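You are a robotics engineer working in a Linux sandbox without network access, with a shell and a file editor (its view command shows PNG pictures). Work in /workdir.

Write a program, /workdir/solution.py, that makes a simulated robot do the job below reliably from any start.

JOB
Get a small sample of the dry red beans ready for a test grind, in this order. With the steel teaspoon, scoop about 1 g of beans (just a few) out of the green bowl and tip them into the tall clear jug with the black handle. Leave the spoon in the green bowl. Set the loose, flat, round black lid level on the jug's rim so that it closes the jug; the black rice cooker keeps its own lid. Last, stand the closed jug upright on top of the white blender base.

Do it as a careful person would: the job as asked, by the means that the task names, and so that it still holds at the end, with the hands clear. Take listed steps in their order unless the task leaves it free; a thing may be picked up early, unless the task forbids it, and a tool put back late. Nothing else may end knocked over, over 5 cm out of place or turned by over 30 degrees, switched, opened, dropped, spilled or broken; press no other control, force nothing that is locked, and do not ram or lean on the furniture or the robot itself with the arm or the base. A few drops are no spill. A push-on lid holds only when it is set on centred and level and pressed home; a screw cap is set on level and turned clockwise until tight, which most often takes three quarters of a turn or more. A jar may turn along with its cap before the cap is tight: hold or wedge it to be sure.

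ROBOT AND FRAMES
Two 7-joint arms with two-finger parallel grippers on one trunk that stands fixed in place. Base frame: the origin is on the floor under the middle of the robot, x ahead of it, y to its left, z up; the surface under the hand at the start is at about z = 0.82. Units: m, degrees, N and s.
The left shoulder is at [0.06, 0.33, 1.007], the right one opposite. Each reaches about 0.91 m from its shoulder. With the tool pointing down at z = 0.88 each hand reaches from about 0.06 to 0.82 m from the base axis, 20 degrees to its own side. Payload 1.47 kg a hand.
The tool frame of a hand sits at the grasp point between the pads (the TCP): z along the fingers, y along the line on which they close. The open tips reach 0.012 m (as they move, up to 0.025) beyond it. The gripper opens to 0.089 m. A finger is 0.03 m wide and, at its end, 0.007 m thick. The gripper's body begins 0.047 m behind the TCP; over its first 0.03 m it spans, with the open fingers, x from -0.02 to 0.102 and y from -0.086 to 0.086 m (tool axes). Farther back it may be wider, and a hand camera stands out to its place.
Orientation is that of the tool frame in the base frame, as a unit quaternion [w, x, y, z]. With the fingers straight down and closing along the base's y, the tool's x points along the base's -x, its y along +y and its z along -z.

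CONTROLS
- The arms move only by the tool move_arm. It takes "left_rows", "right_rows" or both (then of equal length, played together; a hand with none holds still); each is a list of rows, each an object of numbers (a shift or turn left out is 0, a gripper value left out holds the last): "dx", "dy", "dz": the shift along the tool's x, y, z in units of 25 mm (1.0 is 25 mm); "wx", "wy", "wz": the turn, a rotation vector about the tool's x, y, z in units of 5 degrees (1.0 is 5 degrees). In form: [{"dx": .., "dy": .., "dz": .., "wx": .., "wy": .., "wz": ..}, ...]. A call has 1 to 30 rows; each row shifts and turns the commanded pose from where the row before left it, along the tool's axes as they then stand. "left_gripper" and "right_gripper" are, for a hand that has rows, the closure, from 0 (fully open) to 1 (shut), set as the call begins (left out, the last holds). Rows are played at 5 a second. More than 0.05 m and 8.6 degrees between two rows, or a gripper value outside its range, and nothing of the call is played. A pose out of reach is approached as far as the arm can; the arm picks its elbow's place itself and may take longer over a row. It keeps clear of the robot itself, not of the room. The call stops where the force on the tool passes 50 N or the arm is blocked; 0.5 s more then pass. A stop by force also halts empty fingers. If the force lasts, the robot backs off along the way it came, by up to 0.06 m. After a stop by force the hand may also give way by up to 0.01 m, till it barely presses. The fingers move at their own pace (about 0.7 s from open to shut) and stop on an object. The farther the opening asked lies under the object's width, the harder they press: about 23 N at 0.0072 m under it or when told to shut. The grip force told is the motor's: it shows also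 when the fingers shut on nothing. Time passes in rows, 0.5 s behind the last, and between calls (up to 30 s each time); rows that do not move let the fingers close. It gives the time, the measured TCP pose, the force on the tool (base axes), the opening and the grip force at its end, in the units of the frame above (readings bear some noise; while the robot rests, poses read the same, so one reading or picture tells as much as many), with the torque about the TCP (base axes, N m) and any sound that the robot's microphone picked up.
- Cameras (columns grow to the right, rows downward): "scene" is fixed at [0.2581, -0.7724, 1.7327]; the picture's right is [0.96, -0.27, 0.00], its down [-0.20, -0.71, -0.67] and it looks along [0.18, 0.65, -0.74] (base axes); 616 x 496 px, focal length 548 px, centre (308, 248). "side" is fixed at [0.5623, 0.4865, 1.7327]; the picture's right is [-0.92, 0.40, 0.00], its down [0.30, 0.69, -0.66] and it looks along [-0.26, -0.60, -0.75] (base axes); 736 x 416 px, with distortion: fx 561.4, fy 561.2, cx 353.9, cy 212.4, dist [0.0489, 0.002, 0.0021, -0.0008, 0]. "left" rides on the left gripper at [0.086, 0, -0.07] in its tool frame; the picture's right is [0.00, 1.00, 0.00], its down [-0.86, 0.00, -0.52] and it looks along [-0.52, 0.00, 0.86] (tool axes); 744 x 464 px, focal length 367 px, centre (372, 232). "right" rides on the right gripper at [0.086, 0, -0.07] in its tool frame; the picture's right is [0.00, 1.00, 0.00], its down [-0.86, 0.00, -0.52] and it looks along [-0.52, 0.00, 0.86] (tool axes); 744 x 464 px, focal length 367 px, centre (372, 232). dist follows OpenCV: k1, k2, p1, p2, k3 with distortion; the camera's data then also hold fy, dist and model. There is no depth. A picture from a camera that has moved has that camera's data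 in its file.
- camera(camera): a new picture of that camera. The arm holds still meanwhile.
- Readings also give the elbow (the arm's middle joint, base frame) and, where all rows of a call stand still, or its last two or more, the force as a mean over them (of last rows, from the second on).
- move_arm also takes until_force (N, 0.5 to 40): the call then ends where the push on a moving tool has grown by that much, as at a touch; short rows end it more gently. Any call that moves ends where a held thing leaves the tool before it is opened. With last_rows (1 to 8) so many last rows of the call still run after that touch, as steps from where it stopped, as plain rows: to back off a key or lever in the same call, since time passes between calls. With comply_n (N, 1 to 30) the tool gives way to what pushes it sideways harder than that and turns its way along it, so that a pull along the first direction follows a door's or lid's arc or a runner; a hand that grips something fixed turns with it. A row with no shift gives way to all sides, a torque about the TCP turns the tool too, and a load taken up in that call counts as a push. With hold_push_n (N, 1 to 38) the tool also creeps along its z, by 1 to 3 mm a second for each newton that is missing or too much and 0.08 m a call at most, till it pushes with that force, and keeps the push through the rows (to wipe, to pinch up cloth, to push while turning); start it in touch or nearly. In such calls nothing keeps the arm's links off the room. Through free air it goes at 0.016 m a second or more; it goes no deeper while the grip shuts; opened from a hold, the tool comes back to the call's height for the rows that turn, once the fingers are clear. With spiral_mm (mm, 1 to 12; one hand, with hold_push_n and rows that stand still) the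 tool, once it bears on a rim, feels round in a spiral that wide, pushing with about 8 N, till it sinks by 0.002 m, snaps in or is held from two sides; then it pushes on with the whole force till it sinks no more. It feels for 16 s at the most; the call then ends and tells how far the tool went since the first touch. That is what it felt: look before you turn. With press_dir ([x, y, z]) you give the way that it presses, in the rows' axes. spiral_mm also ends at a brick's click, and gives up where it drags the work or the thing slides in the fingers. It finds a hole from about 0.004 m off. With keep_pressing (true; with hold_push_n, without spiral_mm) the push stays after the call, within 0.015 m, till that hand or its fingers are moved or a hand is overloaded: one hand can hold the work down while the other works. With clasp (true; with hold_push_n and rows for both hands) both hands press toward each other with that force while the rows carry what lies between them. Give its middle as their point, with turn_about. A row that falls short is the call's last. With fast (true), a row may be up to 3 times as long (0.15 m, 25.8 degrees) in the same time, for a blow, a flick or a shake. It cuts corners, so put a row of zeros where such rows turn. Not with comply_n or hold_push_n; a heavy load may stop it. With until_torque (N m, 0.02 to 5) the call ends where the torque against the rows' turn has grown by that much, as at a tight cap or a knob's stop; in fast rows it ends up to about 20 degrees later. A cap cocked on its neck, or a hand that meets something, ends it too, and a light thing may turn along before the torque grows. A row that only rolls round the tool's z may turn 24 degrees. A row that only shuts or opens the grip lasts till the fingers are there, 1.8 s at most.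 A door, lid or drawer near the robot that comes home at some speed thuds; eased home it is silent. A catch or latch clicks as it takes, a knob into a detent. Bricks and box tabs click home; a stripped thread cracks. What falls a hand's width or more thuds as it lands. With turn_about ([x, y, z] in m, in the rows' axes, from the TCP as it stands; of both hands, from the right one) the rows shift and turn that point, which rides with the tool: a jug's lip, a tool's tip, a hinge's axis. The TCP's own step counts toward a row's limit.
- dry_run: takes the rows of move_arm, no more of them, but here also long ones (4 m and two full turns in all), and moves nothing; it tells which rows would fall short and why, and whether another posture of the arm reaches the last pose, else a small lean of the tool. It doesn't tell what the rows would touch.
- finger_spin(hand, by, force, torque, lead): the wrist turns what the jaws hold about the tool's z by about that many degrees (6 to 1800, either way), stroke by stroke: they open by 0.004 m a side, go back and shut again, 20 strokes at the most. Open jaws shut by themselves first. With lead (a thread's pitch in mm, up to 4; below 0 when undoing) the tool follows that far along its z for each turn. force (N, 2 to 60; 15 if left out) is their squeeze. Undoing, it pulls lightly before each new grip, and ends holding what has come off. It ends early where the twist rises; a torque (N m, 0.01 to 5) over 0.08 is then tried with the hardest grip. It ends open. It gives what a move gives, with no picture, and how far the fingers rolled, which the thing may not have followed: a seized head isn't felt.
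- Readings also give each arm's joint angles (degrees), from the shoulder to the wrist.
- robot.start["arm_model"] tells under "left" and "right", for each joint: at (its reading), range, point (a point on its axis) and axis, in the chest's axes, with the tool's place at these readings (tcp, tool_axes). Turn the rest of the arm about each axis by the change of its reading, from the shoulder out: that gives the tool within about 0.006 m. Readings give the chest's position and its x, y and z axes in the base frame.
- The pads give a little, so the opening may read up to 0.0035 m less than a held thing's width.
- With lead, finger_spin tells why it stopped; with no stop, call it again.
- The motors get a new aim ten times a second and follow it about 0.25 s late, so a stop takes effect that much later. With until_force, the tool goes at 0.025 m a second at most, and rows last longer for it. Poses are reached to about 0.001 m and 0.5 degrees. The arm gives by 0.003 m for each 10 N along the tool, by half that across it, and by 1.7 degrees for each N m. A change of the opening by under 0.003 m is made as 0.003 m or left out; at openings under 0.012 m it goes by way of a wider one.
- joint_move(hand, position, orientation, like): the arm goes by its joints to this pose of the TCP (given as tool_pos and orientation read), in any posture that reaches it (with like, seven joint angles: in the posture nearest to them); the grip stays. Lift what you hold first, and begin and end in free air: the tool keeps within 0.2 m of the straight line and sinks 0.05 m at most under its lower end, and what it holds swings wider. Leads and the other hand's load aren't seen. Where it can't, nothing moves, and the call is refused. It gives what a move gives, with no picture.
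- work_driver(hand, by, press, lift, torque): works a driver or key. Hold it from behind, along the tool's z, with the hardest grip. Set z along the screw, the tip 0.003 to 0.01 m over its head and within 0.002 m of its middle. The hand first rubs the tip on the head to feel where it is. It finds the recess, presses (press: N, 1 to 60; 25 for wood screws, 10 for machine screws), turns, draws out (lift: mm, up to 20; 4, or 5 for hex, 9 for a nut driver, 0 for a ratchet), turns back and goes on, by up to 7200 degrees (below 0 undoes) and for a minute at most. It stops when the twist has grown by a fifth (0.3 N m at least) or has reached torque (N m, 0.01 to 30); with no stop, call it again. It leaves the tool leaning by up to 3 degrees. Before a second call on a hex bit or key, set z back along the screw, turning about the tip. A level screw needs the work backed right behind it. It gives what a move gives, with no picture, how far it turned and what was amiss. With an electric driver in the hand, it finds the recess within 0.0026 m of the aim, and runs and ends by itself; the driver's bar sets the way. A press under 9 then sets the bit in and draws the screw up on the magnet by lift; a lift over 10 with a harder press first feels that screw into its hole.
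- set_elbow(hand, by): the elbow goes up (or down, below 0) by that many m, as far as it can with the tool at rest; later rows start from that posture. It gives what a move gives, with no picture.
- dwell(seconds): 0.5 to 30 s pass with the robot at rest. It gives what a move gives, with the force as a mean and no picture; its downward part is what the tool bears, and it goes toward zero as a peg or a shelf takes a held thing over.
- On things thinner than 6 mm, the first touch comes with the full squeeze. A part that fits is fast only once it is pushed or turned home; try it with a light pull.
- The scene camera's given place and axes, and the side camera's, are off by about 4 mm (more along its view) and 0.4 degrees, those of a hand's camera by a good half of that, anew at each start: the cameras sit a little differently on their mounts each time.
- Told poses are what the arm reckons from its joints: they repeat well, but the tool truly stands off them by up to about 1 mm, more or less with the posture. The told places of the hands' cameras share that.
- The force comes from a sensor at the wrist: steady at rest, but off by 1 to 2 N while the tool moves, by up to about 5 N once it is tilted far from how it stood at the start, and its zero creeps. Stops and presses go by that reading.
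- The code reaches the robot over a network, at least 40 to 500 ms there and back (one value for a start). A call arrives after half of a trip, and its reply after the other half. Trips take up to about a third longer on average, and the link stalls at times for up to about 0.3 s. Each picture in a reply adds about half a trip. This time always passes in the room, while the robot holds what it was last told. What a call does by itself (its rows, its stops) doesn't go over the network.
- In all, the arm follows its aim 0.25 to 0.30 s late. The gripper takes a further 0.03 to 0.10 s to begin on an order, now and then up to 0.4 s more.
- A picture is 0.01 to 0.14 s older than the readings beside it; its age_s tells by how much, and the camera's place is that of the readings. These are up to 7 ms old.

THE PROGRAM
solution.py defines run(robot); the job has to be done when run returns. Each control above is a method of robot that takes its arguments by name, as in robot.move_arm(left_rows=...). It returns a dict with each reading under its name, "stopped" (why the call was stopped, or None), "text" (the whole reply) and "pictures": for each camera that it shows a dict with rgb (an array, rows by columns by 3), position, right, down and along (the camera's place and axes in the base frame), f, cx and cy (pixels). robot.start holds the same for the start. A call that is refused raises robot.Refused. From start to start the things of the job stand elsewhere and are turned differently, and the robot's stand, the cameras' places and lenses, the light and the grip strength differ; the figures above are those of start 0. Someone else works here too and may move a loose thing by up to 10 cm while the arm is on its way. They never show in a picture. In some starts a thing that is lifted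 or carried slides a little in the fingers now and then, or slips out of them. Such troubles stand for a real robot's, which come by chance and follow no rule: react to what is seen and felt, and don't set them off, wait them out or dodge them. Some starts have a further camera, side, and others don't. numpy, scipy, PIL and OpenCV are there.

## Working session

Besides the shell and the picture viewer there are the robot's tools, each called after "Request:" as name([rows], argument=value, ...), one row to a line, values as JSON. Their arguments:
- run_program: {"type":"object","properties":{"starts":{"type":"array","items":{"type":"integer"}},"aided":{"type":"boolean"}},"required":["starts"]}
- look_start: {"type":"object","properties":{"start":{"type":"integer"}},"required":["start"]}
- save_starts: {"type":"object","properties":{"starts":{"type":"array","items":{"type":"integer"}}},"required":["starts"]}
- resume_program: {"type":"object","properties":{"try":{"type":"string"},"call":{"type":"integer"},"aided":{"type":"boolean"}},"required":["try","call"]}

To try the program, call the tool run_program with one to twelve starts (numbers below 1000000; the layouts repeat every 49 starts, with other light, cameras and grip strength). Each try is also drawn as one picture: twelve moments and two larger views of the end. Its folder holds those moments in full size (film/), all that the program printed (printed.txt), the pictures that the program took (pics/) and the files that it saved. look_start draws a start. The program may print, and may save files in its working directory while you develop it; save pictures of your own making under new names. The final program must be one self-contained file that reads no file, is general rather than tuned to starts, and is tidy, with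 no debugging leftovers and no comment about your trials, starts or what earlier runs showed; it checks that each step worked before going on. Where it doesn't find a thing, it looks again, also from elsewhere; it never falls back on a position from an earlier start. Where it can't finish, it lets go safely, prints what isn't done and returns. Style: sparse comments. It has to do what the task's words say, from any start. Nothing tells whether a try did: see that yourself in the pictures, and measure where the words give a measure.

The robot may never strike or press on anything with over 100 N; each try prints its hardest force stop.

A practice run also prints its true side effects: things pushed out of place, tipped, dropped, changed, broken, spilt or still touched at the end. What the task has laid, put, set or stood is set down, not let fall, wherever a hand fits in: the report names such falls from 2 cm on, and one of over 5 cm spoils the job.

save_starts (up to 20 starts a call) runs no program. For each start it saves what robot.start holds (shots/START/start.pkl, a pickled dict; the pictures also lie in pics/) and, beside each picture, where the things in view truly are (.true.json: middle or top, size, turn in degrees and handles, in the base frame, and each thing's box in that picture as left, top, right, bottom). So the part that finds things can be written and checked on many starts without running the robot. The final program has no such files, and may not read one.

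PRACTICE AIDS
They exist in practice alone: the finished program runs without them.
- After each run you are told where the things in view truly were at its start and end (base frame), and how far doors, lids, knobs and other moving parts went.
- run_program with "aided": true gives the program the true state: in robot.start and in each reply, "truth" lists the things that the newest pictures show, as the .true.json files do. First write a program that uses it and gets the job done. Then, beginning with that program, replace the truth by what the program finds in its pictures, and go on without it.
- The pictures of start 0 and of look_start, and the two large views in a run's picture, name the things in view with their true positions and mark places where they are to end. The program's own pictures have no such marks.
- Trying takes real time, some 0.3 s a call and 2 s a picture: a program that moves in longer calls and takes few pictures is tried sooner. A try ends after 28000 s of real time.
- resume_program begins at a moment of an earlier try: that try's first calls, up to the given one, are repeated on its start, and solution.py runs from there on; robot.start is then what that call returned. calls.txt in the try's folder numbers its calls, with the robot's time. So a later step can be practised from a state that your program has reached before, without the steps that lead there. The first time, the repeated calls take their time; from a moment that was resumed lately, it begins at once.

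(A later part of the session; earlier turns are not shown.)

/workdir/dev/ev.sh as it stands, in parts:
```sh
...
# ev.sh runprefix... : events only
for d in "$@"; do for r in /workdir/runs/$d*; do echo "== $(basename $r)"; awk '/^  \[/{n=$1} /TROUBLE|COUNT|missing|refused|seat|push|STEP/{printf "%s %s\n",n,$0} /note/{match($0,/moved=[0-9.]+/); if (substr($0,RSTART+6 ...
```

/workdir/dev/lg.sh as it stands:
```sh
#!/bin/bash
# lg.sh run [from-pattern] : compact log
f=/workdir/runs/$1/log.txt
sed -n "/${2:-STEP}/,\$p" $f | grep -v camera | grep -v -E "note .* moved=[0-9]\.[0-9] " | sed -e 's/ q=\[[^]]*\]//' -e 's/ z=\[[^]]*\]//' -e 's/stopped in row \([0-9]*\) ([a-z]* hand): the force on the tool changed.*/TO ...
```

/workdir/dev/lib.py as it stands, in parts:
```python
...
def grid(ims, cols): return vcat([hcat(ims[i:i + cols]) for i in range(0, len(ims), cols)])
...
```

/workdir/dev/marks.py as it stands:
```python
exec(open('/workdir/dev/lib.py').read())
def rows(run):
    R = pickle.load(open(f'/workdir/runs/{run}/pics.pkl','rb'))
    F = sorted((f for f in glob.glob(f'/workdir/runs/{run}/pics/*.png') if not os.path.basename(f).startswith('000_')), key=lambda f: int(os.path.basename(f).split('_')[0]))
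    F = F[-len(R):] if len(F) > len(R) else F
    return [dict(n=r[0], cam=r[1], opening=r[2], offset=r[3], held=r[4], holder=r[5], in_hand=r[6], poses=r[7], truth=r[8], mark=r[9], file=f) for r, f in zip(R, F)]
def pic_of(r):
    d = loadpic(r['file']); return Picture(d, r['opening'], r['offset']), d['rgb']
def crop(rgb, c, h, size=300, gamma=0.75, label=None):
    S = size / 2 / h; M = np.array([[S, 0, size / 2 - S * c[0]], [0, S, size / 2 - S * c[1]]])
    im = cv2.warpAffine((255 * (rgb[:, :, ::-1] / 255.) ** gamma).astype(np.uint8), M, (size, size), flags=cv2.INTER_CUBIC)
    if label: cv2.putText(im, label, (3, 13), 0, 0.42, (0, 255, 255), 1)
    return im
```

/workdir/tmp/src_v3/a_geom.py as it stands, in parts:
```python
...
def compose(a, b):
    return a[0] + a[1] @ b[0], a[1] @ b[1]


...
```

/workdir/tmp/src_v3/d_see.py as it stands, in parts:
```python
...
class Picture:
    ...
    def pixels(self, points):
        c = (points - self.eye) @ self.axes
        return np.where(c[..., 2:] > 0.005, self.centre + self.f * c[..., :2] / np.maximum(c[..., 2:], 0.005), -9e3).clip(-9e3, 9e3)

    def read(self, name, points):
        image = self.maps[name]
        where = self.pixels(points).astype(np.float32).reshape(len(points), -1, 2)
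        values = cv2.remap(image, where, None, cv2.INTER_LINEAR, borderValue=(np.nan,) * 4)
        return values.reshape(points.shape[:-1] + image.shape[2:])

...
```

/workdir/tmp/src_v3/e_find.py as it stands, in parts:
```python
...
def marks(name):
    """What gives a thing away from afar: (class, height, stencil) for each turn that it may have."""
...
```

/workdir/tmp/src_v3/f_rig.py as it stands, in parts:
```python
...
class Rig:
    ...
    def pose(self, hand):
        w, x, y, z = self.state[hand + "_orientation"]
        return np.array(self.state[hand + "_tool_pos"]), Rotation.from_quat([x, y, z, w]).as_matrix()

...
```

Request:
run_program(starts=[3,4,7,8,9,0,6,1], aided=true)

```text
start 3: the program ran to its end; ended at 1215 s after 636 calls; force stops 0; side effects: none; picture: runs/019_start3/film.png
truly, at the start (base frame, m): teaspoon middle [0.246, 0.162, 0.827], turned -178.0 degrees; plastic bowl middle [0.39, 0.034, 0.85], turned 180.0 degrees; blender jug middle [0.445, 0.174, 0.923], turned 180.0 degrees; blender lid middle [0.26, -0.174, 0.839], turned -9.0 degrees; blender middle [0.583, -0.003, 0.895], turned 90.0 degrees; blender drive middle [0.583, -0.003, 0.966], turned to -0.0 degrees (shut 0.0, open 180.0); blender speed dial middle [0.676, -0.003, 0.905], turned to 0.0 degrees (shut 0.0, open 120.0)
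truly, at the end (base frame, m): teaspoon middle [0.401, -0.301, 0.827], turned -1.0 degrees; plastic bowl middle [0.39, 0.034, 0.85], turned 180.0 degrees; blender jug middle [0.445, 0.174, 0.923], turned 180.0 degrees; blender lid middle [0.26, -0.174, 0.839], turned -9.0 degrees; blender middle [0.583, -0.003, 0.895], turned 90.0 degrees; plastic mug middle [0.348, 0.39, 0.868], turned 20.0 degrees; plastic mug middle [0.448, 0.52, 0.868], turned 20.0 degrees; plastic mug middle [0.348, 0.65, 0.868], turned 20.0 degrees; rice cooker heat dial middle [0.533, 0.394, 0.872], turned to 210.0 degrees (shut 210.0, open 0.0); rice cooker lid middle [0.663, 0.394, 1.035], turned -90.0 degrees
truly, parts that move: blender drive turns from 0 (shut) to 180 (open) degrees: -0 at the start, -0 to -0 on the way, -0 at the end; blender speed dial turns from 0 (shut) to 120 (open) degrees: 0 at the start, 0 to 0 on the way, 0 at the end; rice cooker heat dial turns from 210 (shut) to 0 (open) degrees: 210 at the start, 210 to 210 on the way, 210 at the end
Stopped: the spoon has slid in the fingers. Not done: tipping the beans into the jug, leaving the spoon in the bowl, closing the jug, standing the jug on the base, moving the hands clear.

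start 4: the program ran to its end; ended at 1116 s after 677 calls; force stops 0; side effects: teaspoon is still touched; picture: runs/019_start4/film.png
truly, at the start (base frame, m): teaspoon middle [0.225, 0.178, 0.827], turned -102.0 degrees; plastic bowl middle [0.32, -0.115, 0.85], turned -52.0 degrees; blender jug middle [0.412, 0.13, 0.923], turned 180.0 degrees; blender lid middle [0.386, -0.389, 0.839], turned -85.0 degrees; blender middle [0.718, -0.161, 0.895], turned 99.0 degrees
truly, at the end (base frame, m): teaspoon middle [0.116, 0.138, 0.749], turned -22.0 degrees; plastic bowl middle [0.32, -0.115, 0.85], turned -52.0 degrees; blender jug middle [0.445, 0.048, 0.923], turned -179.0 degrees; blender lid middle [0.386, -0.389, 0.839], turned -85.0 degrees; blender middle [0.718, -0.161, 0.895], turned 99.0 degrees; plastic mug middle [0.315, 0.606, 0.868], turned 20.0 degrees; plastic mug middle [0.415, 0.476, 0.868], turned 20.0 degrees; plastic mug middle [0.315, 0.346, 0.868], turned 20.0 degrees; rice cooker lid middle [0.63, 0.35, 1.035], turned -90.0 degrees; rice cooker heat dial middle [0.5, 0.35, 0.872], turned to 210.0 degrees (shut 210.0, open 0.0)
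truly, parts that move: rice cooker heat dial turns from 210 (shut) to 0 (open) degrees: 210 at the start, 210 to 210 on the way, 210 at the end; blender drive turns from 0 (shut) to 180 (open) degrees: -0 at the start, -0 to -0 on the way, -0 at the end; blender speed dial turns from 0 (shut) to 120 (open) degrees: 0 at the start, 0 to 0 on the way, 0 at the end; kettle switch turns from 0 (shut) to 14 (open) degrees: 0 at the start, 0 to 0 on the way, 0 at the end; kettle lid turns from 0 (shut) to 82 (open) degrees: -0 at the start, -0 to -0 on the way, -0 at the end
While stopping: cannot find the spoon
Stopped: the spoon is not where it was. Not done: tipping the beans into the jug, leaving the spoon in the bowl, closing the jug, standing the jug on the base, moving the hands clear.

start 7: the program ran to its end; ended at 964 s after 611 calls; force stops 0; side effects: none; picture: runs/019_start7/film.png
truly, at the start (base frame, m): teaspoon middle [0.381, 0.25, 0.827], turned 179.0 degrees; plastic bowl middle [0.272, -0.188, 0.85], turned -126.0 degrees; blender jug middle [0.445, 0.12, 0.923], turned 180.0 degrees; blender lid middle [0.506, -0.221, 0.839], turned 39.0 degrees; blender middle [0.684, 0.038, 0.895], turned -132.0 degrees; rice cooker lid middle [0.663, 0.34, 1.035], turned -90.0 degrees; plastic mug middle [0.348, 0.336, 0.868], turned 20.0 degrees; blender speed dial middle [0.615, 0.099, 0.905], turned to 0.0 degrees (shut 0.0, open 120.0); blender drive middle [0.684, 0.038, 0.966], turned to -0.0 degrees (shut 0.0, open 180.0)
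truly, at the end (base frame, m): teaspoon middle [0.405, -0.052, 0.827], turned 30.0 degrees; plastic bowl middle [0.272, -0.188, 0.85], turned -126.0 degrees; blender jug middle [0.445, 0.12, 0.923], turned 180.0 degrees; blender lid middle [0.506, -0.221, 0.839], turned 39.0 degrees; blender middle [0.684, 0.038, 0.895], turned -132.0 degrees; plastic mug middle [0.348, 0.596, 0.868], turned 20.0 degrees; plastic mug middle [0.348, 0.336, 0.868], turned 20.0 degrees; plastic mug middle [0.448, 0.466, 0.868], turned 20.0 degrees; duster middle [0.55, -0.701, 1.459], its own corners [[0.534, -0.578, 1.355], [0.533, -0.812, 1.371], [0.571, -0.815, 1.355], [0.569, -0.583, 1.372]], 13% lying open
truly, parts that move: blender speed dial turns from 0 (shut) to 120 (open) degrees: 0 at the start, 0 to 0 on the way, 0 at the end; blender drive turns from 0 (shut) to 180 (open) degrees: -0 at the start, -0 to -0 on the way, -0 at the end; rice cooker heat dial turns from 210 (shut) to 0 (open) degrees: 210 at the start, 210 to 210 on the way, 210 at the end
Stopped: the spoon has slid in the fingers. Not done: tipping the beans into the jug, leaving the spoon in the bowl, closing the jug, standing the jug on the base, moving the hands clear.

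start 8: the program ran to its end; ended at 767 s after 467 calls; force stops 0; side effects: none; picture: runs/019_start8/film.png
truly, at the start (base frame, m): teaspoon middle [0.243, 0.148, 0.827], turned 84.0 degrees; plastic bowl middle [0.39, -0.145, 0.85], turned 180.0 degrees; blender jug middle [0.445, -0.005, 0.923], turned 180.0 degrees; blender lid middle [0.412, -0.332, 0.839], turned 122.0 degrees; blender middle [0.69, -0.095, 0.895], turned -92.0 degrees; plastic mug middle [0.348, 0.211, 0.868], turned 20.0 degrees; blender speed dial middle [0.597, -0.092, 0.905], turned to 0.0 degrees (shut 0.0, open 120.0)
truly, at the end (base frame, m): teaspoon middle [0.271, 0.033, 0.827], turned -110.0 degrees; plastic bowl middle [0.39, -0.145, 0.85], turned 180.0 degrees; blender jug middle [0.445, -0.005, 0.923], turned 180.0 degrees; blender lid middle [0.412, -0.332, 0.839], turned 122.0 degrees; blender middle [0.69, -0.095, 0.895], turned -92.0 degrees; plastic mug middle [0.348, 0.471, 0.868], turned 20.0 degrees; plastic mug middle [0.448, 0.341, 0.868], turned 20.0 degrees; duster middle [0.55, -0.701, 1.459], its own corners [[0.534, -0.578, 1.355], [0.533, -0.812, 1.371], [0.571, -0.815, 1.355], [0.569, -0.583, 1.372]], 13% lying open
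truly, parts that move: blender speed dial turns from 0 (shut) to 120 (open) degrees: 0 at the start, 0 to 0 on the way, 0 at the end; rice cooker heat dial turns from 210 (shut) to 0 (open) degrees: 210 at the start, 210 to 210 on the way, 210 at the end; blender drive turns from 0 (shut) to 180 (open) degrees: -0 at the start, -0 to -0 on the way, -0 at the end; left food cupboard door turns from 0 (shut) to 108 (open) degrees: 0 at the start, 0 to 0 on the way, 0 at the end
Stopped: the spoon sits askew in the fingers. Not done: tipping the beans into the jug, leaving the spoon in the bowl, closing the jug, standing the jug on the base, moving the hands clear.

start 9: the program ran to its end; ended at 833 s after 523 calls; force stops 0; side effects: none; picture: runs/019_start9/film.png
truly, at the start (base frame, m): teaspoon middle [0.238, 0.212, 0.827], turned 72.0 degrees; plastic bowl middle [0.433, -0.06, 0.85], turned 180.0 degrees; blender jug middle [0.488, 0.08, 0.923], turned 180.0 degrees; blender lid middle [0.447, -0.262, 0.839], turned -132.0 degrees; blender middle [0.736, -0.135, 0.895], turned 62.0 degrees; plastic mug middle [0.391, 0.296, 0.868], turned 20.0 degrees; rice cooker lid middle [0.706, 0.3, 1.035], turned -90.0 degrees; rice cooker heat dial middle [0.576, 0.3, 0.872], turned to 210.0 degrees (shut 210.0, open 0.0)
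truly, at the end (base frame, m): teaspoon middle [0.289, 0.051, 0.827], turned -75.0 degrees; plastic bowl middle [0.433, -0.06, 0.85], turned 180.0 degrees; blender jug middle [0.488, 0.08, 0.923], turned 180.0 degrees; blender lid middle [0.447, -0.262, 0.839], turned -132.0 degrees; blender middle [0.736, -0.135, 0.895], turned 62.0 degrees; plastic mug middle [0.391, 0.556, 0.868], turned 20.0 degrees; plastic mug middle [0.391, 0.296, 0.868], turned 20.0 degrees; plastic mug middle [0.491, 0.426, 0.868], turned 20.0 degrees
truly, parts that move: rice cooker heat dial turns from 210 (shut) to 0 (open) degrees: 210 at the start, 210 to 210 on the way, 210 at the end; blender drive turns from 0 (shut) to 180 (open) degrees: -0 at the start, -0 to -0 on the way, -0 at the end
Stopped: the spoon has slid in the fingers. Not done: tipping the beans into the jug, leaving the spoon in the bowl, closing the jug, standing the jug on the base, moving the hands clear.

start 0: the program ran to its end; ended at 963 s after 584 calls; force stops 0; side effects: blender jug tipped; mug was pushed out of place; teaspoon is still touched; picture: runs/019_start0/film.png
truly, at the start (base frame, m): teaspoon middle [0.279, 0.057, 0.827], turned 121.0 degrees; plastic bowl middle [0.39, -0.114, 0.85], turned 180.0 degrees; blender jug middle [0.445, 0.026, 0.923], turned 180.0 degrees; blender lid middle [0.416, -0.317, 0.839], turned -121.0 degrees; blender middle [0.685, -0.29, 0.895], turned -23.0 degrees; rice cooker lid middle [0.663, 0.246, 1.035], turned -90.0 degrees; plastic mug middle [0.348, 0.242, 0.868], turned 20.0 degrees; rice cooker heat dial middle [0.533, 0.246, 0.872], turned to 210.0 degrees (shut 210.0, open 0.0)
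truly, at the end (base frame, m): teaspoon middle [0.274, 0.474, 1.197], turned 118.0 degrees; plastic bowl middle [0.39, -0.114, 0.85], turned 180.0 degrees; blender jug middle [0.434, 0.214, 0.871], turned -177.0 degrees; blender lid middle [0.416, -0.317, 0.839], turned -121.0 degrees; blender middle [0.685, -0.29, 0.895], turned -23.0 degrees; plastic mug middle [0.348, 0.502, 0.868], turned 20.0 degrees; plastic mug middle [0.448, 0.372, 0.868], turned 20.0 degrees; plastic mug middle [0.322, 0.256, 0.868], turned 62.0 degrees
truly, parts that move: rice cooker heat dial turns from 210 (shut) to 0 (open) degrees: 210 at the start, 210 to 210 on the way, 210 at the end; blender drive turns from 0 (shut) to 180 (open) degrees: -0 at the start, -0 to -0 on the way, -0 at the end; blender speed dial turns from 0 (shut) to 120 (open) degrees: 0 at the start, 0 to 0 on the way, 0 at the end
While stopping: the jug is not where it was
Stopped: something stands in the way. Not done: tipping the beans into the jug, leaving the spoon in the bowl, closing the jug, standing the jug on the base, moving the hands clear.

start 6: the program ran to its end; ended at 994 s after 665 calls; force stops 0; side effects: none; picture: runs/019_start6/film.png
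truly, at the start (base frame, m): teaspoon middle [0.3, 0.005, 0.827], turned 0.0 degrees; plastic bowl middle [0.474, -0.17, 0.85], turned 74.0 degrees; blender jug middle [0.445, 0.005, 0.923], turned 180.0 degrees; blender lid middle [0.403, -0.386, 0.839], turned 158.0 degrees; blender middle [0.728, -0.039, 0.895], turned -83.0 degrees; rice cooker lid middle [0.663, 0.225, 1.035], turned -90.0 degrees; plastic mug middle [0.348, 0.221, 0.868], turned 20.0 degrees; rice cooker heat dial middle [0.533, 0.225, 0.872], turned to 210.0 degrees (shut 210.0, open 0.0); blender speed dial middle [0.636, -0.051, 0.905], turned to 0.0 degrees (shut 0.0, open 120.0); plastic mug middle [0.448, 0.351, 0.868], turned 20.0 degrees; blender drive middle [0.728, -0.039, 0.966], turned to -0.0 degrees (shut 0.0, open 180.0); rice cooker middle [0.663, 0.225, 0.915], turned -90.0 degrees
truly, at the end (base frame, m): teaspoon middle [0.288, -0.201, 0.827], turned 120.0 degrees; plastic bowl middle [0.474, -0.17, 0.85], turned 74.0 degrees; blender jug middle [0.445, 0.005, 0.923], turned 180.0 degrees; blender lid middle [0.403, -0.386, 0.839], turned 158.0 degrees; blender middle [0.728, -0.039, 0.895], turned -83.0 degrees; plastic mug middle [0.348, 0.481, 0.868], turned 20.0 degrees; plastic mug middle [0.448, 0.351, 0.868], turned 20.0 degrees; plastic mug middle [0.348, 0.221, 0.868], turned 20.0 degrees
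truly, parts that move: rice cooker heat dial turns from 210 (shut) to 0 (open) degrees: 210 at the start, 210 to 210 on the way, 210 at the end; blender speed dial turns from 0 (shut) to 120 (open) degrees: 0 at the start, 0 to 0 on the way, 0 at the end; blender drive turns from 0 (shut) to 180 (open) degrees: -0 at the start, -0 to -0 on the way, -0 at the end
Stopped: the spoon has slid in the fingers. Not done: tipping the beans into the jug, leaving the spoon in the bowl, closing the jug, standing the jug on the base, moving the hands clear.

start 1: the program ran to its end; ended at 784 s after 446 calls; force stops 0; side effects: none; picture: runs/019_start1/film.png
truly, at the start (base frame, m): teaspoon middle [0.411, 0.156, 0.827], turned -88.0 degrees; plastic bowl middle [0.434, -0.029, 0.85], turned 154.0 degrees; blender jug middle [0.561, 0.18, 0.923], turned 180.0 degrees; blender lid middle [0.351, -0.253, 0.839], turned -66.0 degrees; blender middle [0.703, -0.034, 0.895], turned -87.0 degrees; plastic mug middle [0.464, 0.396, 0.868], turned 20.0 degrees
truly, at the end (base frame, m): teaspoon middle [0.349, 0.259, 0.827], turned -101.0 degrees; plastic bowl middle [0.434, -0.029, 0.85], turned 154.0 degrees; blender jug middle [0.561, 0.18, 0.923], turned 180.0 degrees; blender lid middle [0.351, -0.253, 0.839], turned -66.0 degrees; blender middle [0.703, -0.034, 0.895], turned -87.0 degrees; plastic mug middle [0.464, 0.396, 0.868], turned 20.0 degrees; plastic mug middle [0.464, 0.656, 0.868], turned 20.0 degrees
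truly, parts that move: rice cooker heat dial turns from 210 (shut) to 0 (open) degrees: 210 at the start, 210 to 210 on the way, 210 at the end; blender speed dial turns from 0 (shut) to 120 (open) degrees: 0 at the start, 0 to 0 on the way, 0 at the end; blender drive turns from 0 (shut) to 180 (open) degrees: -0 at the start, -0 to -0 on the way, -0 at the end
Stopped: the spoon sits askew in the fingers. Not done: tipping the beans into the jug, leaving the spoon in the bowl, closing the jug, standing the jug on the base, moving the hands clear.
```

```bash
cd /workdir && dev/lg.sh 019_start6 'STEP tipping' 220 | head -70; cat tmp/t13.py; cat tmp/t9.py
```

```text
STEP tipping the beans into the jug 0
best scoop and tip the beans (0,(0,35,-85)) 0.68
best take the spoon for scooping ('right',35,35) 0.42
[5] 19.6 r n=1 {'right_gripper': 0.7752808988764045} p=[0.27,-0.4799,1.2196] w=0.0203/0.1 F=[-0.13,-0.5,-0.29] T=[0.08,-0.02,0.01]  
[6] 23.2 joint r n=0  p=[0.2393,0.0066,1.0901] w=0.0203/0.0 F=[-1.8,-1.3,0.9] T=[0.17,-0.14,0.11] like_err=5  
[9] 28.1 r n=10 {uf: 4} p=[0.242,0.0032,0.9993] w=0.0203/0.2 F=[-1.8,-1.4,0.8] T=[0.17,-0.16,0.12]  
[12] 32.1 r n=8 {uf: 4} p=[0.2427,0.0045,0.9287] w=0.0203/0.1 F=[-1.8,-1.4,0.9] T=[0.17,-0.14,0.12]  
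[15] 36.6 r n=9 {uf: 4} p=[0.2892,0.0057,0.8629] w=0.0203/0.1 F=[-1.9,-1.3,0.7] T=[0.16,-0.17,0.11]  
centring [-0.71  0.5   0.01] 0.97
[17] 38.1 r n=1 {'right_gripper': 1.0} p=[0.2891,0.0057,0.8631] w=0.0/20.5 F=[-1.87,-1.31,0.69] T=[0.17,-0.17,0.12]  
[18] 39.7 r n=7 {uf: 4} p=[0.2889,0.0058,0.8586] w=0.0/19.8 F=[-1.9,-1.5,1.5] T=[0.18,-0.14,0.12]  TOUCH 5
[19] 40.5 r n=1  p=[0.2889,0.0059,0.8624] w=0.0/20.6 F=[-1.7,-1.4,0.7] T=[0.17,-0.14,0.11]  
[20] 41.8 r n=1 {'right_gripper': 0.7752808988764045} p=[0.2889,0.0059,0.8625] w=0.02/0.1 F=[-1.72,-1.33,0.69] T=[0.14,-0.17,0.09]  
centring [-0.29  0.86 -0.31] 0.97
[22] 42.8 r n=1  p=[0.2889,0.0046,0.8625] w=0.02/0.1 F=[-1.7,-1.2,0.6] T=[0.15,-0.16,0.09]  
centring [ 0.07 -0.35 -0.19] 0.96
[24] 45.4 r n=11 {uf: 3} p=[0.2888,0.0048,0.8496] w=0.02/0.1 F=[-1.8,-1.5,1.3] T=[0.16,-0.16,0.11]  TOUCH 9
[25] 46.6 r n=1 {'right_gripper': 1.0} p=[0.2888,0.0048,0.8495] w=0.0068/27.6 F=[-1.82,-1.37,0.87] T=[0.16,-0.14,0.11]  
[27] 48.2 r n=4  p=[0.2888,0.0058,0.8627] w=0.0068/27.1 F=[-2.0,-1.2,0.4] T=[0.14,-0.19,0.09]  
[28] 51.1 r n=11  p=[0.2422,0.0045,1.0905] w=0.0068/27.8 F=[-1.7,-1.1,0.3] T=[0.14,-0.17,0.09]  
slip [-0.2,-2.0,-2.0] 0.92
held spoon f=1.00 s=1.00 shift=[0.1,0.5,0.0] turn=[-0.0,0.0,0.0] at=[0.2544,0.0048,1.0611] ypr=[-0.2,-1.9,-1.9] true=[0.253,0.004,1.068] 0.0 tilt=1
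best scoop and tip the beans (0,(0,35,-85)) 0.7
[30] 53.8 r n=6  p=[0.4244,-0.1686,1.1134] w=0.0068/27.9 F=[0.6,0.1,-0.5] T=[-0.02,0.09,0.01]  
[33] 57.9 r n=8 {uf: 4} p=[0.4238,-0.1709,1.0419] w=0.0068/27.7 F=[0.6,0.2,-0.3] T=[-0.03,0.09,0.02]  
[36] 61.9 r n=7 {uf: 4} p=[0.4241,-0.1701,0.9736] w=0.0068/27.3 F=[0.7,0.1,-0.3] T=[-0.02,0.11,0.01]  
slip [0.3,-2.0,-2.0] 0.86
held spoon f=1.00 s=1.00 shift=[-0.3,0.4,0.2] turn=[0.0,0.1,-0.0] at=[0.4108,-0.1688,0.945] ypr=[0.4,45.9,0.4] true=[0.415,-0.169,0.95] 0.0 tilt=48
[39] 64.0 r n=4  p=[0.4207,-0.1707,0.9124] w=0.0068/27.2 F=[0.6,0.1,0.0] T=[-0.02,0.08,0.02]  
slip [-0.5,-1.0,-2.0] 0.45
[41] 66.4 r n=8  p=[0.4237,-0.1693,1.0429] w=0.0068/27.5 F=[0.6,0.2,-0.5] T=[-0.03,0.1,0.01]  
TROUBLE the spoon has slid in the fingers
STEP tipping the beans into the jug 1
[42] 67.6 dwell r n=0 {'seconds': 0.6} p=[0.4238,-0.1692,1.0426] w=0.0068/27.5 F=[0.75,0.1,-0.54] T=[-0.01,0.12,0.01]  
[43] 70.2 r n=4 {uf: 8} p=[0.4234,-0.1695,1.0908] w=0.0068/27.5 F=[0.5,0.2,-0.5] T=[-0.03,0.09,0.01]  
best put the spoon down (np.float64(0.28750000000000064),np.float64(-0.2),-45,0.2) 0.54
[44] 72.4 l n=5  p=[0.2331,0.4567,1.2676] w=0.0889/0.0 F=[0.1,-0.5,0.1] T=[0.03,0.02,0.0]  
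[45] 74.8 r n=8  p=[0.2791,-0.1932,1.0497] w=0.0068/27.1 F=[-1.6,-0.6,1.4] T=[0.17,-0.1,0.12]  
[49] 83.1 r n=18 {uf: 4} p=[0.2793,-0.1922,0.8797] w=0.0068/27.3 F=[-1.8,-0.5,1.4] T=[0.16,-0.11,0.12]  
[51] 84.5 r n=2 {uf: 4} p=[0.2782,-0.1923,0.8648] w=0.0068/27.8 F=[-1.7,-0.6,1.4] T=[0.17,-0.12,0.12]  
[52] 85.7 dwell r n=0 {'seconds': 0.6} p=[0.2783,-0.1923,0.8651] w=0.0068/26.9 F=[-1.78,-0.59,1.33] T=[0.15,-0.12,0.12]  
[53] 87.9 r n=20 {uf: 2} p=[0.2783,-0.1922,0.8514] w=0.0068/27.4 F=[-1.8,-0.7,1.2] T=[0.17,-0.14,0.13]  TOUCH 8
[54] 89.1 dwell r n=0 {'seconds': 0.6} p=[0.2784,-0.192,0.8516] w=0.0068/27.1 F=[-1.8,-0.61,1.4] T=[0.18,-0.13,0.13]  
[55] 89.9 r n=1  p=[0.2784,-0.1918,0.8513] w=0.0068/27.6 F=[-2.0,-0.1,2.2] T=[0.09,-0.17,0.1]  
[56] 91.1 dwell r n=0 {'seconds': 0.6} p=[0.2784,-0.1918,0.8511] w=0.0068/27.9 F=[-1.8,-0.51,2.39] T=[0.14,-0.16,0.13]  
[57] 91.9 r n=1  p=[0.2782,-0.1917,0.8501] w=0.0068/27.7 F=[-2.0,-0.8,3.7] T=[0.09,-0.21,0.14]  
[58] 93.1 dwell r n=0 {'seconds': 0.6} p=[0.2782,-0.1917,0.8499] w=0.0068/26.9 F=[-2.01,-0.78,3.55] T=[0.1,-0.21,0.14]  
[59] 94.1 r n=1 {'right_gripper': 0.7303370786516854} p=[0.2781,-0.1918,0.8498] w=0.0239/0.2 F=[-1.86,-0.71,2.13] T=[0.18,-0.13,0.15]  
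[60] 95.8 r n=5  p=[0.2578,-0.1737,0.8919] w=0.0239/0.1 F=[-1.7,-0.7,1.3] T=[0.17,-0.13,0.13]  
[63] 105.0 r n=14 {uf: 8} p=[0.2584,-0.1738,1.0898] w=0.0239/0.0 F=[-1.6,-0.8,1.4] T=[0.18,-0.12,0.13]  
best scoop and tip the beans (0,(0,35,-85)) 0.68
best take the spoon for scooping ('right',25,15) 0.65
[66] 108.3 l n=5  p=[0.2697,0.4805,1.2203] w=0.0889/0.0 F=[-0.1,0.0,0.3] T=[-0.01,0.0,0.01]  
[67] 109.7 r n=1 {'right_gripper': 0.7752808988764045} p=[0.2585,-0.1738,1.0897] w=0.02/0.0 F=[-1.64,-0.71,1.49] T=[0.16,-0.12,0.12]  
[68] 110.8 r n=2  p=[0.2691,-0.1794,1.0903] w=0.02/0.1 F=[-1.0,-0.4,1.0] T=[0.1,-0.1,0.05]  
[71] 115.8 r n=10 {uf: 4} p=[0.2678,-0.1795,0.9983] w=0.02/0.0 F=[-1.3,-0.3,1.4] T=[0.1,-0.11,0.08]  
[74] 119.9 r n=7 {uf: 4} p=[0.268,-0.179,0.9292] w=0.02/0.0 F=[-1.2,-0.2,1.4] T=[0.1,-0.1,0.07]  
[77] 124.0 r n=7 {uf: 4} p=[0.281,-0.1923,0.8627] w=0.02/0.1 F=[-1.2,-0.5,1.2] T=[0.12,-0.11,0.08]  
centring [-0.22  0.56  0.12] 0.97
[79] 125.2 r n=1 {'right_gripper': 1.0} p=[0.2809,-0.1923,0.8628] w=0.0/23.0 F=[-1.25,-0.38,1.2] T=[0.1,-0.14,0.08]  
[80] 126.7 r n=7 {uf: 4} p=[0.281,-0.1922,0.8579] w=0.0/22.5 F=[-1.3,-0.5,2.0] T=[0.1,-0.1,0.07]  TOUCH 5
[81] 127.5 r n=1  p=[0.2807,-0.1928,0.8626] w=0.0/22.9 F=[-1.2,-0.5,1.0] T=[0.12,-0.12,0.07]  
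[82] 128.6 r n=1 {'right_gripper': 0.7752808988764045} p=[0.2807,-0.1927,0.8626] w=0.02/0.1 F=[-1.21,-0.5,1.0] T=[0.1,-0.12,0.07]  
centring [-0.16  0.63  0.03] 0.96
[84] 131.0 r n=11 {uf: 3} p=[0.2806,-0.1928,0.8493] w=0.02/0.1 F=[-1.1,-0.5,1.9] T=[0.11,-0.1,0.07]  TOUCH 8
[85] 132.1 r n=1 {'right_gripper': 1.0} p=[0.2806,-0.1929,0.8492] w=0.0068/27.6 F=[-1.28,-0.38,1.41] T=[0.09,-0.1,0.05]  
[87] 133.7 r n=4  p=[0.2807,-0.1914,0.8631] w=0.0068/26.9 F=[-1.2,-0.4,0.6] T=[0.1,-0.12,0.06]  
[88] 136.3 r n=10  p=[0.2684,-0.1802,1.0898] w=0.0068/28.1 F=[-1.2,-0.3,0.9] T=[0.09,-0.11,0.06]  
slip [0.0,-0.5,2.0] 0.93
held spoon f=1.00 s=1.00 shift=[-0.3,0.7,0.5] turn=[0.1,0.1,-0.1] at=[0.2747,-0.1854,1.0605] ypr=[-45.6,-0.1,2.0] true=[0.274,-0.186,1.068] -46.0 tilt=3
exec(open('/workdir/dev/marks.py').read())
for run in sys.argv[1:]:
    print(run, ' '.join(f"{'H' if r['held'] else ''}{r['truth']['teaspoon']['tilt']:.0f}" for r in rows(run) if 'teaspoon' in r['truth']))
print(rows(sys.argv[1])[8]['truth']['teaspoon'])
exec(open('/workdir/dev/marks.py').read())
def pit(r): return Rotation.from_matrix(r).as_euler('ZYX',degrees=True)
for run in sys.argv[1:]:
  ih=None; R=[r for r in rows(run) if r['held']=='spoon' and r['cam']==r['holder']]; out=[]; last=None
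  for r in R:
    d=json.load(open(r['file'][:-4]+'.json')); ax=np.array([d['right'],d['down'],d['along']]).T; tool=ax@CAMERA_AXES.T; T=np.array(d['position'])-tool@CAMERA_AT,tool
    if ih is None or r['n']-last>25:
        w=compose(T,r['in_hand']); ih=compose(inverse(T),(w[0],attitude(pit(w[1])[0]))); out.append('\n NEW')
    last=r['n']
    nom=compose(T,ih); t=r['truth'].get('teaspoon',{})
    y,pp,ro=pit(nom[1])
    if not t: continue
    c=nom[1].T@(np.array(t['centre'])-nom[0])-[0,0,0.007]
    out.append(f"{r['n']}{'s' if pp>25 else 'L'}:{c[0]*1000:.0f},{c[2]*1000:.0f}"+(f",{t['tilt']-pp:.0f}°" if pp>25 else ''))
  print(run,*out)
```

```bash
cd /workdir && for s in 0 1 3 4 6 7 8 9; do echo "== $s: $(grep -E 'slip \[|TROUBLE' runs/019_start$s/log.txt | sed -e 's/   slip //' -e 's/, /,/g' -e 's/TROUBLE the spoon /T:/' -e 's/TROUBLE /T:/' -e 's/ in the fingers//' | tr '\n' ' ' | cut -c1-900)"; done
cat > tmp/t20.py <<'E'
exec(open('/workdir/dev/marks.py').read())
ims=[]
for a in sys.argv[1:]:
    run,n=a.split(':'); r=[r for r in rows(run) if r['n']==int(n)][0]
    pic,rgb=pic_of(r); pose=compose(pic.tool,r['in_hand'])
    c=pic.pixels((pose[0]+pose[1]@[0.035,0,0.008])[None])[0]
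    ims.append(crop(rgb,c,110,360,label=a))
cv2.imwrite('tmp/m.png',grid(ims,4))
E
python3 tmp/t20.py 019_start6:38 019_start6:40 019_start6:29 2>&1 | tail -3; grep -n camera runs/019_start6/log.txt | sed -n 10,24p
```

```text
== 0: T:is not as it should be [1.3,-12.0,24.0] 0.3 [-4.0,-2.0,-12.0] 0.32 [-0.2,-2.0,-15.0] 1.04 [-0.2,-1.5,-16.0] 0.95 [-0.2,-2.5,-16.0] 0.68 T:has slid [0.3,-1.5,-1.0] 1.11 [1.0,-1.0,0.0] 0.86 [0.3,-1.0,-1.0] 0.53 T:has slid [0.3,-1.5,-2.0] 0.98 [1.0,-0.5,-2.0] 0.86 [-1.7,20.5,1.0] 0.39 T:has slid [-0.2,-1.5,-1.0] 1.08 [0.3,-1.0,-1.0] 0.89 [-0.2,-1.0,-2.0] 0.49 T:has slid [-0.2,-2.0,0.0] 1.06 [0.0,-2.0,-1.0] 0.84 [0.0,-1.0,-2.0] 0.49 T:has slid [-0.2,-2.0,-1.0] 1.03 [0.8,-1.0,0.0] 0.84 [-0.2,-1.0,-1.0] 0.53 T:has slid [0.0,-1.5,0.0] 1.03 [0.3,-1.5,1.0] 0.75 [8.5,19.0,-15.0] 0.55 T:has slid [0.3,-1.5,1.0] 1.09 [0.8,-1.5,1.0] 0.88 [-0.2,16.5,2.0] 0.4 T:has slid [0.3,-3.0,3.0] 1.05 [0.3,-2.5,3.0] 0.82 [0.3,-0.5,3.0] 0.5 T:has slid T:something stands in the way 
== 1: T:is not between the fingers [0.5,-1.5,-12.0] 0.5 T:sits askew [-0.2,-2.0,-10.0] 0.49 T:sits askew [0.3,-2.0,-16.0] 0.47 T:sits askew T:is not where it was [0.3,0.0,2.0] 0.53 T:sits askew [0.3,-1.0,2.0] 0.52 T:sits askew [0.3,-2.0,-3.0] 0.46 T:sits askew [0.3,-2.0,2.0] 0.59 T:sits askew [0.0,-2.0,-1.0] 0.59 T:sits askew [0.0,-1.5,-3.0] 0.51 T:sits askew 
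== 3: [-0.2,-1.0,0.0] 0.96 [0.0,1.0,3.0] 0.95 [7.0,25.0,16.0] 0.6 T:has slid T:is not between the fingers [0.0,-1.0,15.0] 0.9 [0.0,-1.0,15.0] 0.89 [-0.2,0.0,20.0] 0.66 T:has slid [0.3,0.5,1.0] 0.93 [0.8,-1.0,2.0] 0.88 [0.3,-0.5,1.0] 0.42 T:has slid [-0.2,-1.5,-4.0] 0.87 [0.3,-2.5,-2.0] 0.89 [-0.2,23.0,-12.0] 0.38 T:has slid [-0.5,0.0,-2.0] 0.92 [-0.7,0.0,-3.0] 0.88 [-0.7,0.5,-3.0] 0.45 T:has slid [-0.2,-0.5,-4.0] 0.94 [-0.5,0.0,-1.0] 0.85 [0.3,1.5,-2.0] 0.45 T:has slid [-0.5,0.0,-4.0] 0.91 [-3.2,3.5,0.0] 0.88 [-3.5,3.0,1.0] 0.45 T:has slid [-0.2,-2.5,-3.0] 0.95 [-7.8,-2.0,0.0] 0.9 [-8.0,-0.5,1.0] 0.48 T:has slid [0.0,1.0,1.0] 0.98 [-0.2,0.0,1.0] 0.97 [-0.2,0.5,2.0] 0.42 T:has slid [0.5,0.0,1.0] 0.97 [-0.2,-0.5,3.0] 0.92 [-0.5,1.0,5.0] 0.43 T:has slid 
== 4: T:is not between the fingers T:no clear way to reach the spoon [0.3,-1.5,18.0] 1.03 T:sits askew [-0.2,-2.0,20.0] 1.03 T:sits askew T:the left hand did not get where it should (stopped in row 6 (left hand): the held thing left the tool; the commanded pose is now the measured one) [0.0,-1.0,2.0] 1.01 [-1.0,7.0,4.0] 0.48 [7.0,24.0,27.0] 0.54 T:has slid [-0.2,-1.5,17.0] 0.99 T:sits askew [-0.5,-1.5,10.0] 1.0 [0.0,-0.5,9.0] 0.71 [-0.5,-2.0,10.0] 0.69 [-0.2,-4.5,8.0] 0.79 [-0.2,-4.5,8.0] 0.79 [-1.2,-1.0,2.0] 0.65 [-1.0,0.5,0.0] 0.55 [-1.2,-0.5,1.0] 0.56 [-1.0,-0.5,0.0] 0.66 [-1.0,-0.5,-1.0] 0.66 [-1.5,2.5,1.0] 0.73 [-2.0,2.5,-1.0] 0.51 T:has slid T:the right hand did not get where it should (stopped in row 6 (right hand): the held thing left the tool; the commanded pose is now the measured one) T:cannot find the spoon T:cannot find the spoon T:cannot find the spoon T:is not where it was T:can
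== 6: [-0.2,-2.0,-2.0] 0.92 [0.3,-2.0,-2.0] 0.86 [-0.5,-1.0,-2.0] 0.45 T:has slid [0.0,-0.5,2.0] 0.93 [0.8,-1.0,2.0] 0.88 [0.0,-1.0,2.0] 0.48 T:has slid [0.0,-0.5,-1.0] 0.96 [0.8,-1.0,-1.0] 0.89 [1.3,9.5,-15.0] 0.35 T:has slid [0.3,-0.5,1.0] 0.96 [0.5,-1.5,0.0] 0.9 [0.0,-2.0,0.0] 0.51 T:has slid [0.0,-1.0,0.0] 1.01 [0.8,-1.0,0.0] 0.87 [0.0,-1.0,-1.0] 0.48 T:has slid [-0.5,0.0,0.0] 0.94 [0.0,0.0,0.0] 0.83 [7.5,20.0,-15.0] 0.45 T:has slid [-0.2,-0.5,4.0] 0.98 [0.5,-1.0,2.0] 0.9 [-0.2,-1.5,3.0] 0.52 T:has slid [0.3,-1.0,-1.0] 0.93 [0.5,-2.0,-1.0] 0.91 [-0.2,-1.0,-1.0] 0.45 T:has slid [-0.2,-0.5,3.0] 1.02 T:the bowl does not show [0.0,-1.0,3.0] 0.94 [-0.2,-0.5,4.0] 0.88 [-0.2,0.0,3.0] 0.96 [0.5,-1.0,3.0] 0.84 [0.0,-1.5,3.0] 0.5 T:has slid [0.0,-0.5,-1.0] 0.95 [0.3,-1.0,-1.0] 0.9 [0.0,-1.5,0.0] 0.46 T:has slid 
== 7: [-0.5,-0.5,2.0] 0.76 [-0.2,-1.0,3.0] 0.63 [-0.2,-0.5,3.0] 0.59 T:has slid [0.0,-1.0,-1.0] 1.05 [-0.2,-1.5,2.0] 0.69 [-0.5,0.5,2.0] 0.54 T:has slid T:is not between the fingers [0.0,0.5,-3.0] 0.87 [1.0,1.0,-3.0] 0.79 [0.0,-0.5,-3.0] 0.58 T:has slid [-9.5,5.0,0.0] 1.03 T:sits askew [-0.5,-0.5,1.0] 1.02 [-4.5,1.0,2.0] 0.72 [-5.0,1.5,2.0] 0.54 T:has slid [-0.2,-1.5,-1.0] 1.04 [-0.2,-2.0,0.0] 0.68 [-0.5,-1.0,0.0] 0.56 T:has slid [0.0,-0.5,3.0] 1.02 [0.0,-0.5,1.0] 0.63 [0.8,1.0,1.0] 0.55 T:has slid [-0.2,-1.0,2.0] 0.96 [0.3,-2.0,2.0] 0.89 [0.0,-3.0,2.0] 0.55 T:has slid [0.3,-1.5,4.0] 1.04 [-2.5,0.5,2.0] 0.66 [-3.5,0.5,2.0] 0.52 T:has slid [-0.2,-1.0,-3.0] 0.99 [0.3,-1.5,-3.0] 0.87 [0.0,-1.0,-3.0] 0.55 T:has slid 
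== 8: [0.3,-1.5,3.0] 0.9 [0.5,-2.0,4.0] 0.78 [-0.2,0.0,5.0] 0.49 T:has slid [-0.2,-1.0,0.0] 0.97 [1.0,-1.5,0.0] 0.79 [-0.7,0.0,-2.0] 0.48 T:has slid [-0.2,-1.0,-2.0] 0.96 [1.0,-1.0,0.0] 0.79 [-0.2,-1.0,-2.0] 0.48 T:has slid [0.3,0.5,-3.0] 1.03 [0.0,0.5,1.0] 0.88 [5.8,3.0,-25.0] 0.39 T:has slid [-5.0,3.5,1.0] 1.01 [-4.2,3.0,2.0] 0.86 [5.5,14.0,-24.0] 0.42 T:has slid T:is not between the fingers [0.3,-1.0,-15.0] 0.81 T:the left arm finds no clear posture T:the left arm finds no clear posture T:the left arm finds no clear posture [0.3,-1.5,-14.0] 0.91 [0.3,-1.5,-18.0] 0.97 [0.0,-0.5,-14.0] 0.99 T:no clear way to scoop and tip the beans [0.0,-1.0,-14.0] 0.98 [0.0,-1.5,-15.0] 0.95 [-0.2,-0.5,-18.0] 0.97 T:sits askew 
== 9: T:the left hand did not get where it should (stopped in row 7 (left hand): the held thing left the tool; the commanded pose is now the measured one) [0.3,-0.5,16.0] 0.83 T:sits askew [0.0,-1.0,16.0] 1.0 T:sits askew [0.0,-1.5,20.0] 0.96 T:sits askew [0.0,-1.5,16.0] 0.98 T:sits askew [0.3,-1.5,19.0] 1.0 T:sits askew [0.0,-0.5,3.0] 1.02 [0.3,-0.5,4.0] 0.9 [0.0,-0.5,4.0] 0.51 T:has slid [-0.5,0.0,3.0] 1.02 [0.3,1.0,3.0] 0.85 [0.8,0.5,2.0] 0.53 T:has slid T:is not between the fingers [-0.2,0.5,0.0] 1.07 [0.0,0.0,2.0] 0.93 [-0.2,0.0,2.0] 0.49 T:has slid [0.0,-1.0,-1.0] 0.97 [0.3,0.5,0.0] 0.78 [8.5,21.0,-16.0] 0.5 T:has slid 
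45:  [21] camera right
48:  [23] camera right
52:  [26] camera right
55:  [29] camera right
60:  [31] camera right
64:  [32] camera left
66:  [34] camera right
70:  [35] camera left
72:  [37] camera right
75:  [38] camera left
79:  [40] camera right
89:  [46] camera right
91:  [47] camera left
92:  [48] camera right
94:  [50] camera right
```

```bash
cd /workdir && f(){ grep -E "^  \[[0-9]+\] camera|slip \[" runs/019_start$1/log.txt | grep -B1 'slip \[' | grep -v '^--' | paste - - | sed -e 's/camera//' -e 's/  */ /g' | tr '\t\n' ' ;' | cut -c1-420; echo; }; f 1; f 7; f 6; f 4;  python3 tmp/t13.py 019_start9 019_start4 019_start1 019_start8 019_start0| cut -c1-700
```

```text
 [42] left  slip [0.5, -1.5, -12.0] 0.5; [89] left  slip [-0.2, -2.0, -10.0] 0.49; [136] left  slip [0.3, -2.0, -16.0] 0.47; [188] left  slip [0.3, 0.0, 2.0] 0.53; [235] left  slip [0.3, -1.0, 2.0] 0.52; [282] left  slip [0.3, -2.0, -3.0] 0.46; [331] left  slip [0.3, -2.0, 2.0] 0.59; [376] left  slip [0.0, -2.0, -1.0] 0.59; [423] left  slip [0.0, -1.5, -3.0] 0.51;

 [31] left  slip [-0.5, -0.5, 2.0] 0.76; [40] right  slip [-0.2, -1.0, 3.0] 0.63; [42] left  slip [-0.2, -0.5, 3.0] 0.59; [91] left  slip [0.0, -1.0, -1.0] 1.05; [100] right  slip [-0.2, -1.5, 2.0] 0.69; [102] left  slip [-0.5, 0.5, 2.0] 0.54; [166] right  slip [0.0, 0.5, -3.0] 0.87; [175] left  slip [1.0, 1.0, -3.0] 0.79; [177] right  slip [0.0, -0.5, -3.0] 0.58; [228] right  slip [-9.5, 5.0, 0.0] 1.03; [275] left  

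 [29] right  slip [-0.2, -2.0, -2.0] 0.92; [38] left  slip [0.3, -2.0, -2.0] 0.86; [40] right  slip [-0.5, -1.0, -2.0] 0.45; [89] right  slip [0.0, -0.5, 2.0] 0.93; [98] left  slip [0.8, -1.0, 2.0] 0.88; [100] right  slip [0.0, -1.0, 2.0] 0.48; [147] right  slip [0.0, -0.5, -1.0] 0.96; [156] left  slip [0.8, -1.0, -1.0] 0.89; [158] right  slip [1.3, 9.5, -15.0] 0.35; [205] right  slip [0.3, -0.5, 1.0] 0.96; [214] lef

 [133] left  slip [0.3, -1.5, 18.0] 1.03; [180] left  slip [-0.2, -2.0, 20.0] 1.03; [251] left  slip [0.0, -1.0, 2.0] 1.01; [260] right  slip [-1.0, 7.0, 4.0] 0.48; [262] left  slip [7.0, 24.0, 27.0] 0.54; [324] right  slip [-0.2, -1.5, 17.0] 0.99; [371] right  slip [-0.5, -1.5, 10.0] 1.0; [380] left  slip [0.0, -0.5, 9.0] 0.71; [382] right  slip [-0.5, -2.0, 10.0] 0.69; [386] right  slip [-0.2, -4.5, 8.0] 0.79; [388

019_start9 0 0 0 0 0 0 0 0 0 0 0 18 18 18 18 18 18 18 18 18 18 15 H15 H1 H1 H1 H2 18 18 18 18 18 18 18 18 18 18 18 18 18 15 H15 H2 H2 H2 H2 18 18 18 18 18 18 18 18 18 18 18 18 18 18 18 H21 H3 H3 H3 H3 18 18 18 18 18 18 18 18 18 18 18 18 18 17 H17 H3 H3 H3 H3 18 18 18 18 18 18 18 18 18 18 18 18 17 H18 H3 H3 H3 H3 5 5 5 5 5 5 5 5 5 5 5 5 4 H4 H46 H46 H46 H46 H47 H47 H45 H3 H3 H3 H3 0 0 0 0 0 0 0 0 0 0 0 0 0 H2 H46 H46 H46 H46 H46 H46 H44 H3 H3 H3 H2 0 0 0 0 0 0 0 0 0 0 0 0 0 0 0 0 0 0 0 0 0 0 H0 H46 H46 H47 H47 H47 H47 H45 H1 H1 H1 H1 0 0 0 0 0 0 0 0 0 0 0 0 3 2 H3 H47 H47 H47 H47 H47 H47 H44 H3 H3 H3 H3 5 5 5 5
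019_start4 0 0 0 0 0 0 0 0 0 0 0 H0 H0 H0 H1 0 0 0 0 0 0 0 0 0 0 18 18 18 18 18 18 18 18 18 H18 H18 H18 H18 H18 H18 H18 H18 18 18 18 18 18 18 18 18 18 18 18 18 18 H18 H3 H3 H3 H2 18 18 18 18 18 18 18 18 18 18 18 18 18 15 H19 H3 H3 H3 H5 18 18 18 18 18 18 18 18 18 18 18 18 17 0 0 0 0 0 0 0 0 0 0 H1 H47 H47 H47 H47 H52 H52 H53 H9 H9 H9 H9 18 18 18 18 18 18 18 18 18 18 18 18 18 14 H19 H3 H3 H3 H4 18 18 18 18 18 18 18 18 18 18 18 18 18 13 H13 H48 H48 H48 H48 H48 H48 H45 H7 H7 H8 H8 H5 H5 H5 H5 H5 H5 H51 H51 H51 H51 H51 H51 H47 H2 H2 H2 H3 5 5 5 5 5 5 5 5 5 5 5 5 5 136 136 139 174 174 174 174 174 174 174 174 174 174 174 174 174 174 174 174 174 174 174 174 174 174 174 174 174 174 174 174 174 174 1
019_start1 0 0 0 0 0 0 0 0 13 13 13 13 13 13 13 13 13 13 13 10 H9 H10 H10 H10 H10 13 13 13 13 13 13 13 13 13 13 13 13 13 7 H7 H7 H7 H7 H7 13 13 13 13 13 13 13 13 13 13 13 13 13 13 H12 H13 H13 H13 H13 13 13 13 13 13 13 13 13 13 13 13 13 13 13 5 5 5 H4 H4 H4 H4 H4 5 5 5 5 5 5 5 5 5 5 5 5 5 5 H5 H5 H5 H5 H5 5 5 5 5 5 5 5 5 5 5 5 0 0 0 H0 H0 H0 H0 H1 0 0 0 0 0 0 0 0 0 0 0 0 0 0 1 H1 H1 H1 H1 H1 0 0 0 0 0 0 0 0 0 0 0 0 1 H2 H2 H2 H2 H2 0 0 0 0 0 0 0 0 0 0 0 0 0 0 H0 H0 H0 H0 H0 0 0 0 0
019_start8 0 0 0 0 0 0 0 0 0 5 5 5 H6 H48 H47 H48 H48 H48 H48 H47 H3 H3 H3 H3 0 0 0 0 0 0 0 0 0 0 0 0 0 0 H1 H47 H47 H47 H47 H47 H47 H47 H4 H4 H4 H4 0 0 0 0 0 0 0 0 0 0 0 0 0 H0 H47 H47 H47 H47 H47 H47 H46 H3 H3 H3 H5 0 0 0 0 0 0 0 0 0 0 0 0 0 H1 H47 H47 H47 H47 H47 H47 H48 H3 H3 H3 H3 5 5 5 5 5 5 5 5 5 5 5 5 4 H4 H46 H46 H46 H46 H46 H46 H45 H1 H1 H1 H1 0 0 0 0 0 0 0 0 0 0 13 13 13 13 13 13 13 13 13 13 13 13 H13 H3 H3 H3 H3 13 13 13 13 13 13 13 13 13 13 13 13 9 H13 H1 H1 H1 H2 13 13 13 13 13 13 13 13 13 13 13 13 9 H14 H6 H6 H6 H9 13 13 13 13
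019_start0 0 0 0 0 0 0 0 0 0 0 13 13 16 H88 H88 H88 H88 13 13 13 13 13 13 13 13 13 13 13 13 12 H13 H49 H49 H49 H49 H49 H49 H47 H4 H4 H4 H4 0 0 0 0 0 0 0 0 0 0 0 0 0 0 0 H0 H48 H48 H48 H48 H48 H48 H46 H1 H1 H1 H2 0 0 0 0 0 0 0 0 0 0 0 0 0 H0 H48 H47 H47 H47 H47 H47 H45 H2 H2 H2 H2 0 0 0 0 0 0 0 0 0 0 0 0 1 H1 H48 H48 H47 H47 H47 H47 H46 H3 H3 H3 H2 0 0 0 0 0 0 0 0 0 0 0 0 0 0 H1 H48 H48 H48 H48 H48 H48 H47 H2 H2 H2 H3 0 0 0 0 0 0 0 0 0 0 0 0 0 0 H0 H48 H48 H48 H48 H48 H48 H46 H2 H2 H2 H2 0 0 0 0 0 0 0 0 0 0 0 0 0 1 H1 H48 H48 H48 H48 H48 H48 H47 H2 H2 H2 H2 0 0 0 0 0 0 0 0 0 0 0 5 4 H4 H48 H48 H48 H48 H48 H48 H46 H3 H3 H3 H3 5 5 5 5 5 5 5 5 5 5 5 5 5 H4 H49 H49 H49 H49 H49 H49 H47 H2 H2 H1 H1
{'name': 'teaspoon', 'centre': [0.238, 0.212, 0.827], 'size': [0.14, 0.029, 0.014], 'yaw': 72.0, 'tilt': 0, 'foot_top_z': [0.82, 0.834], 'handles': [[0.232, 0.193, 0.827]]}
```

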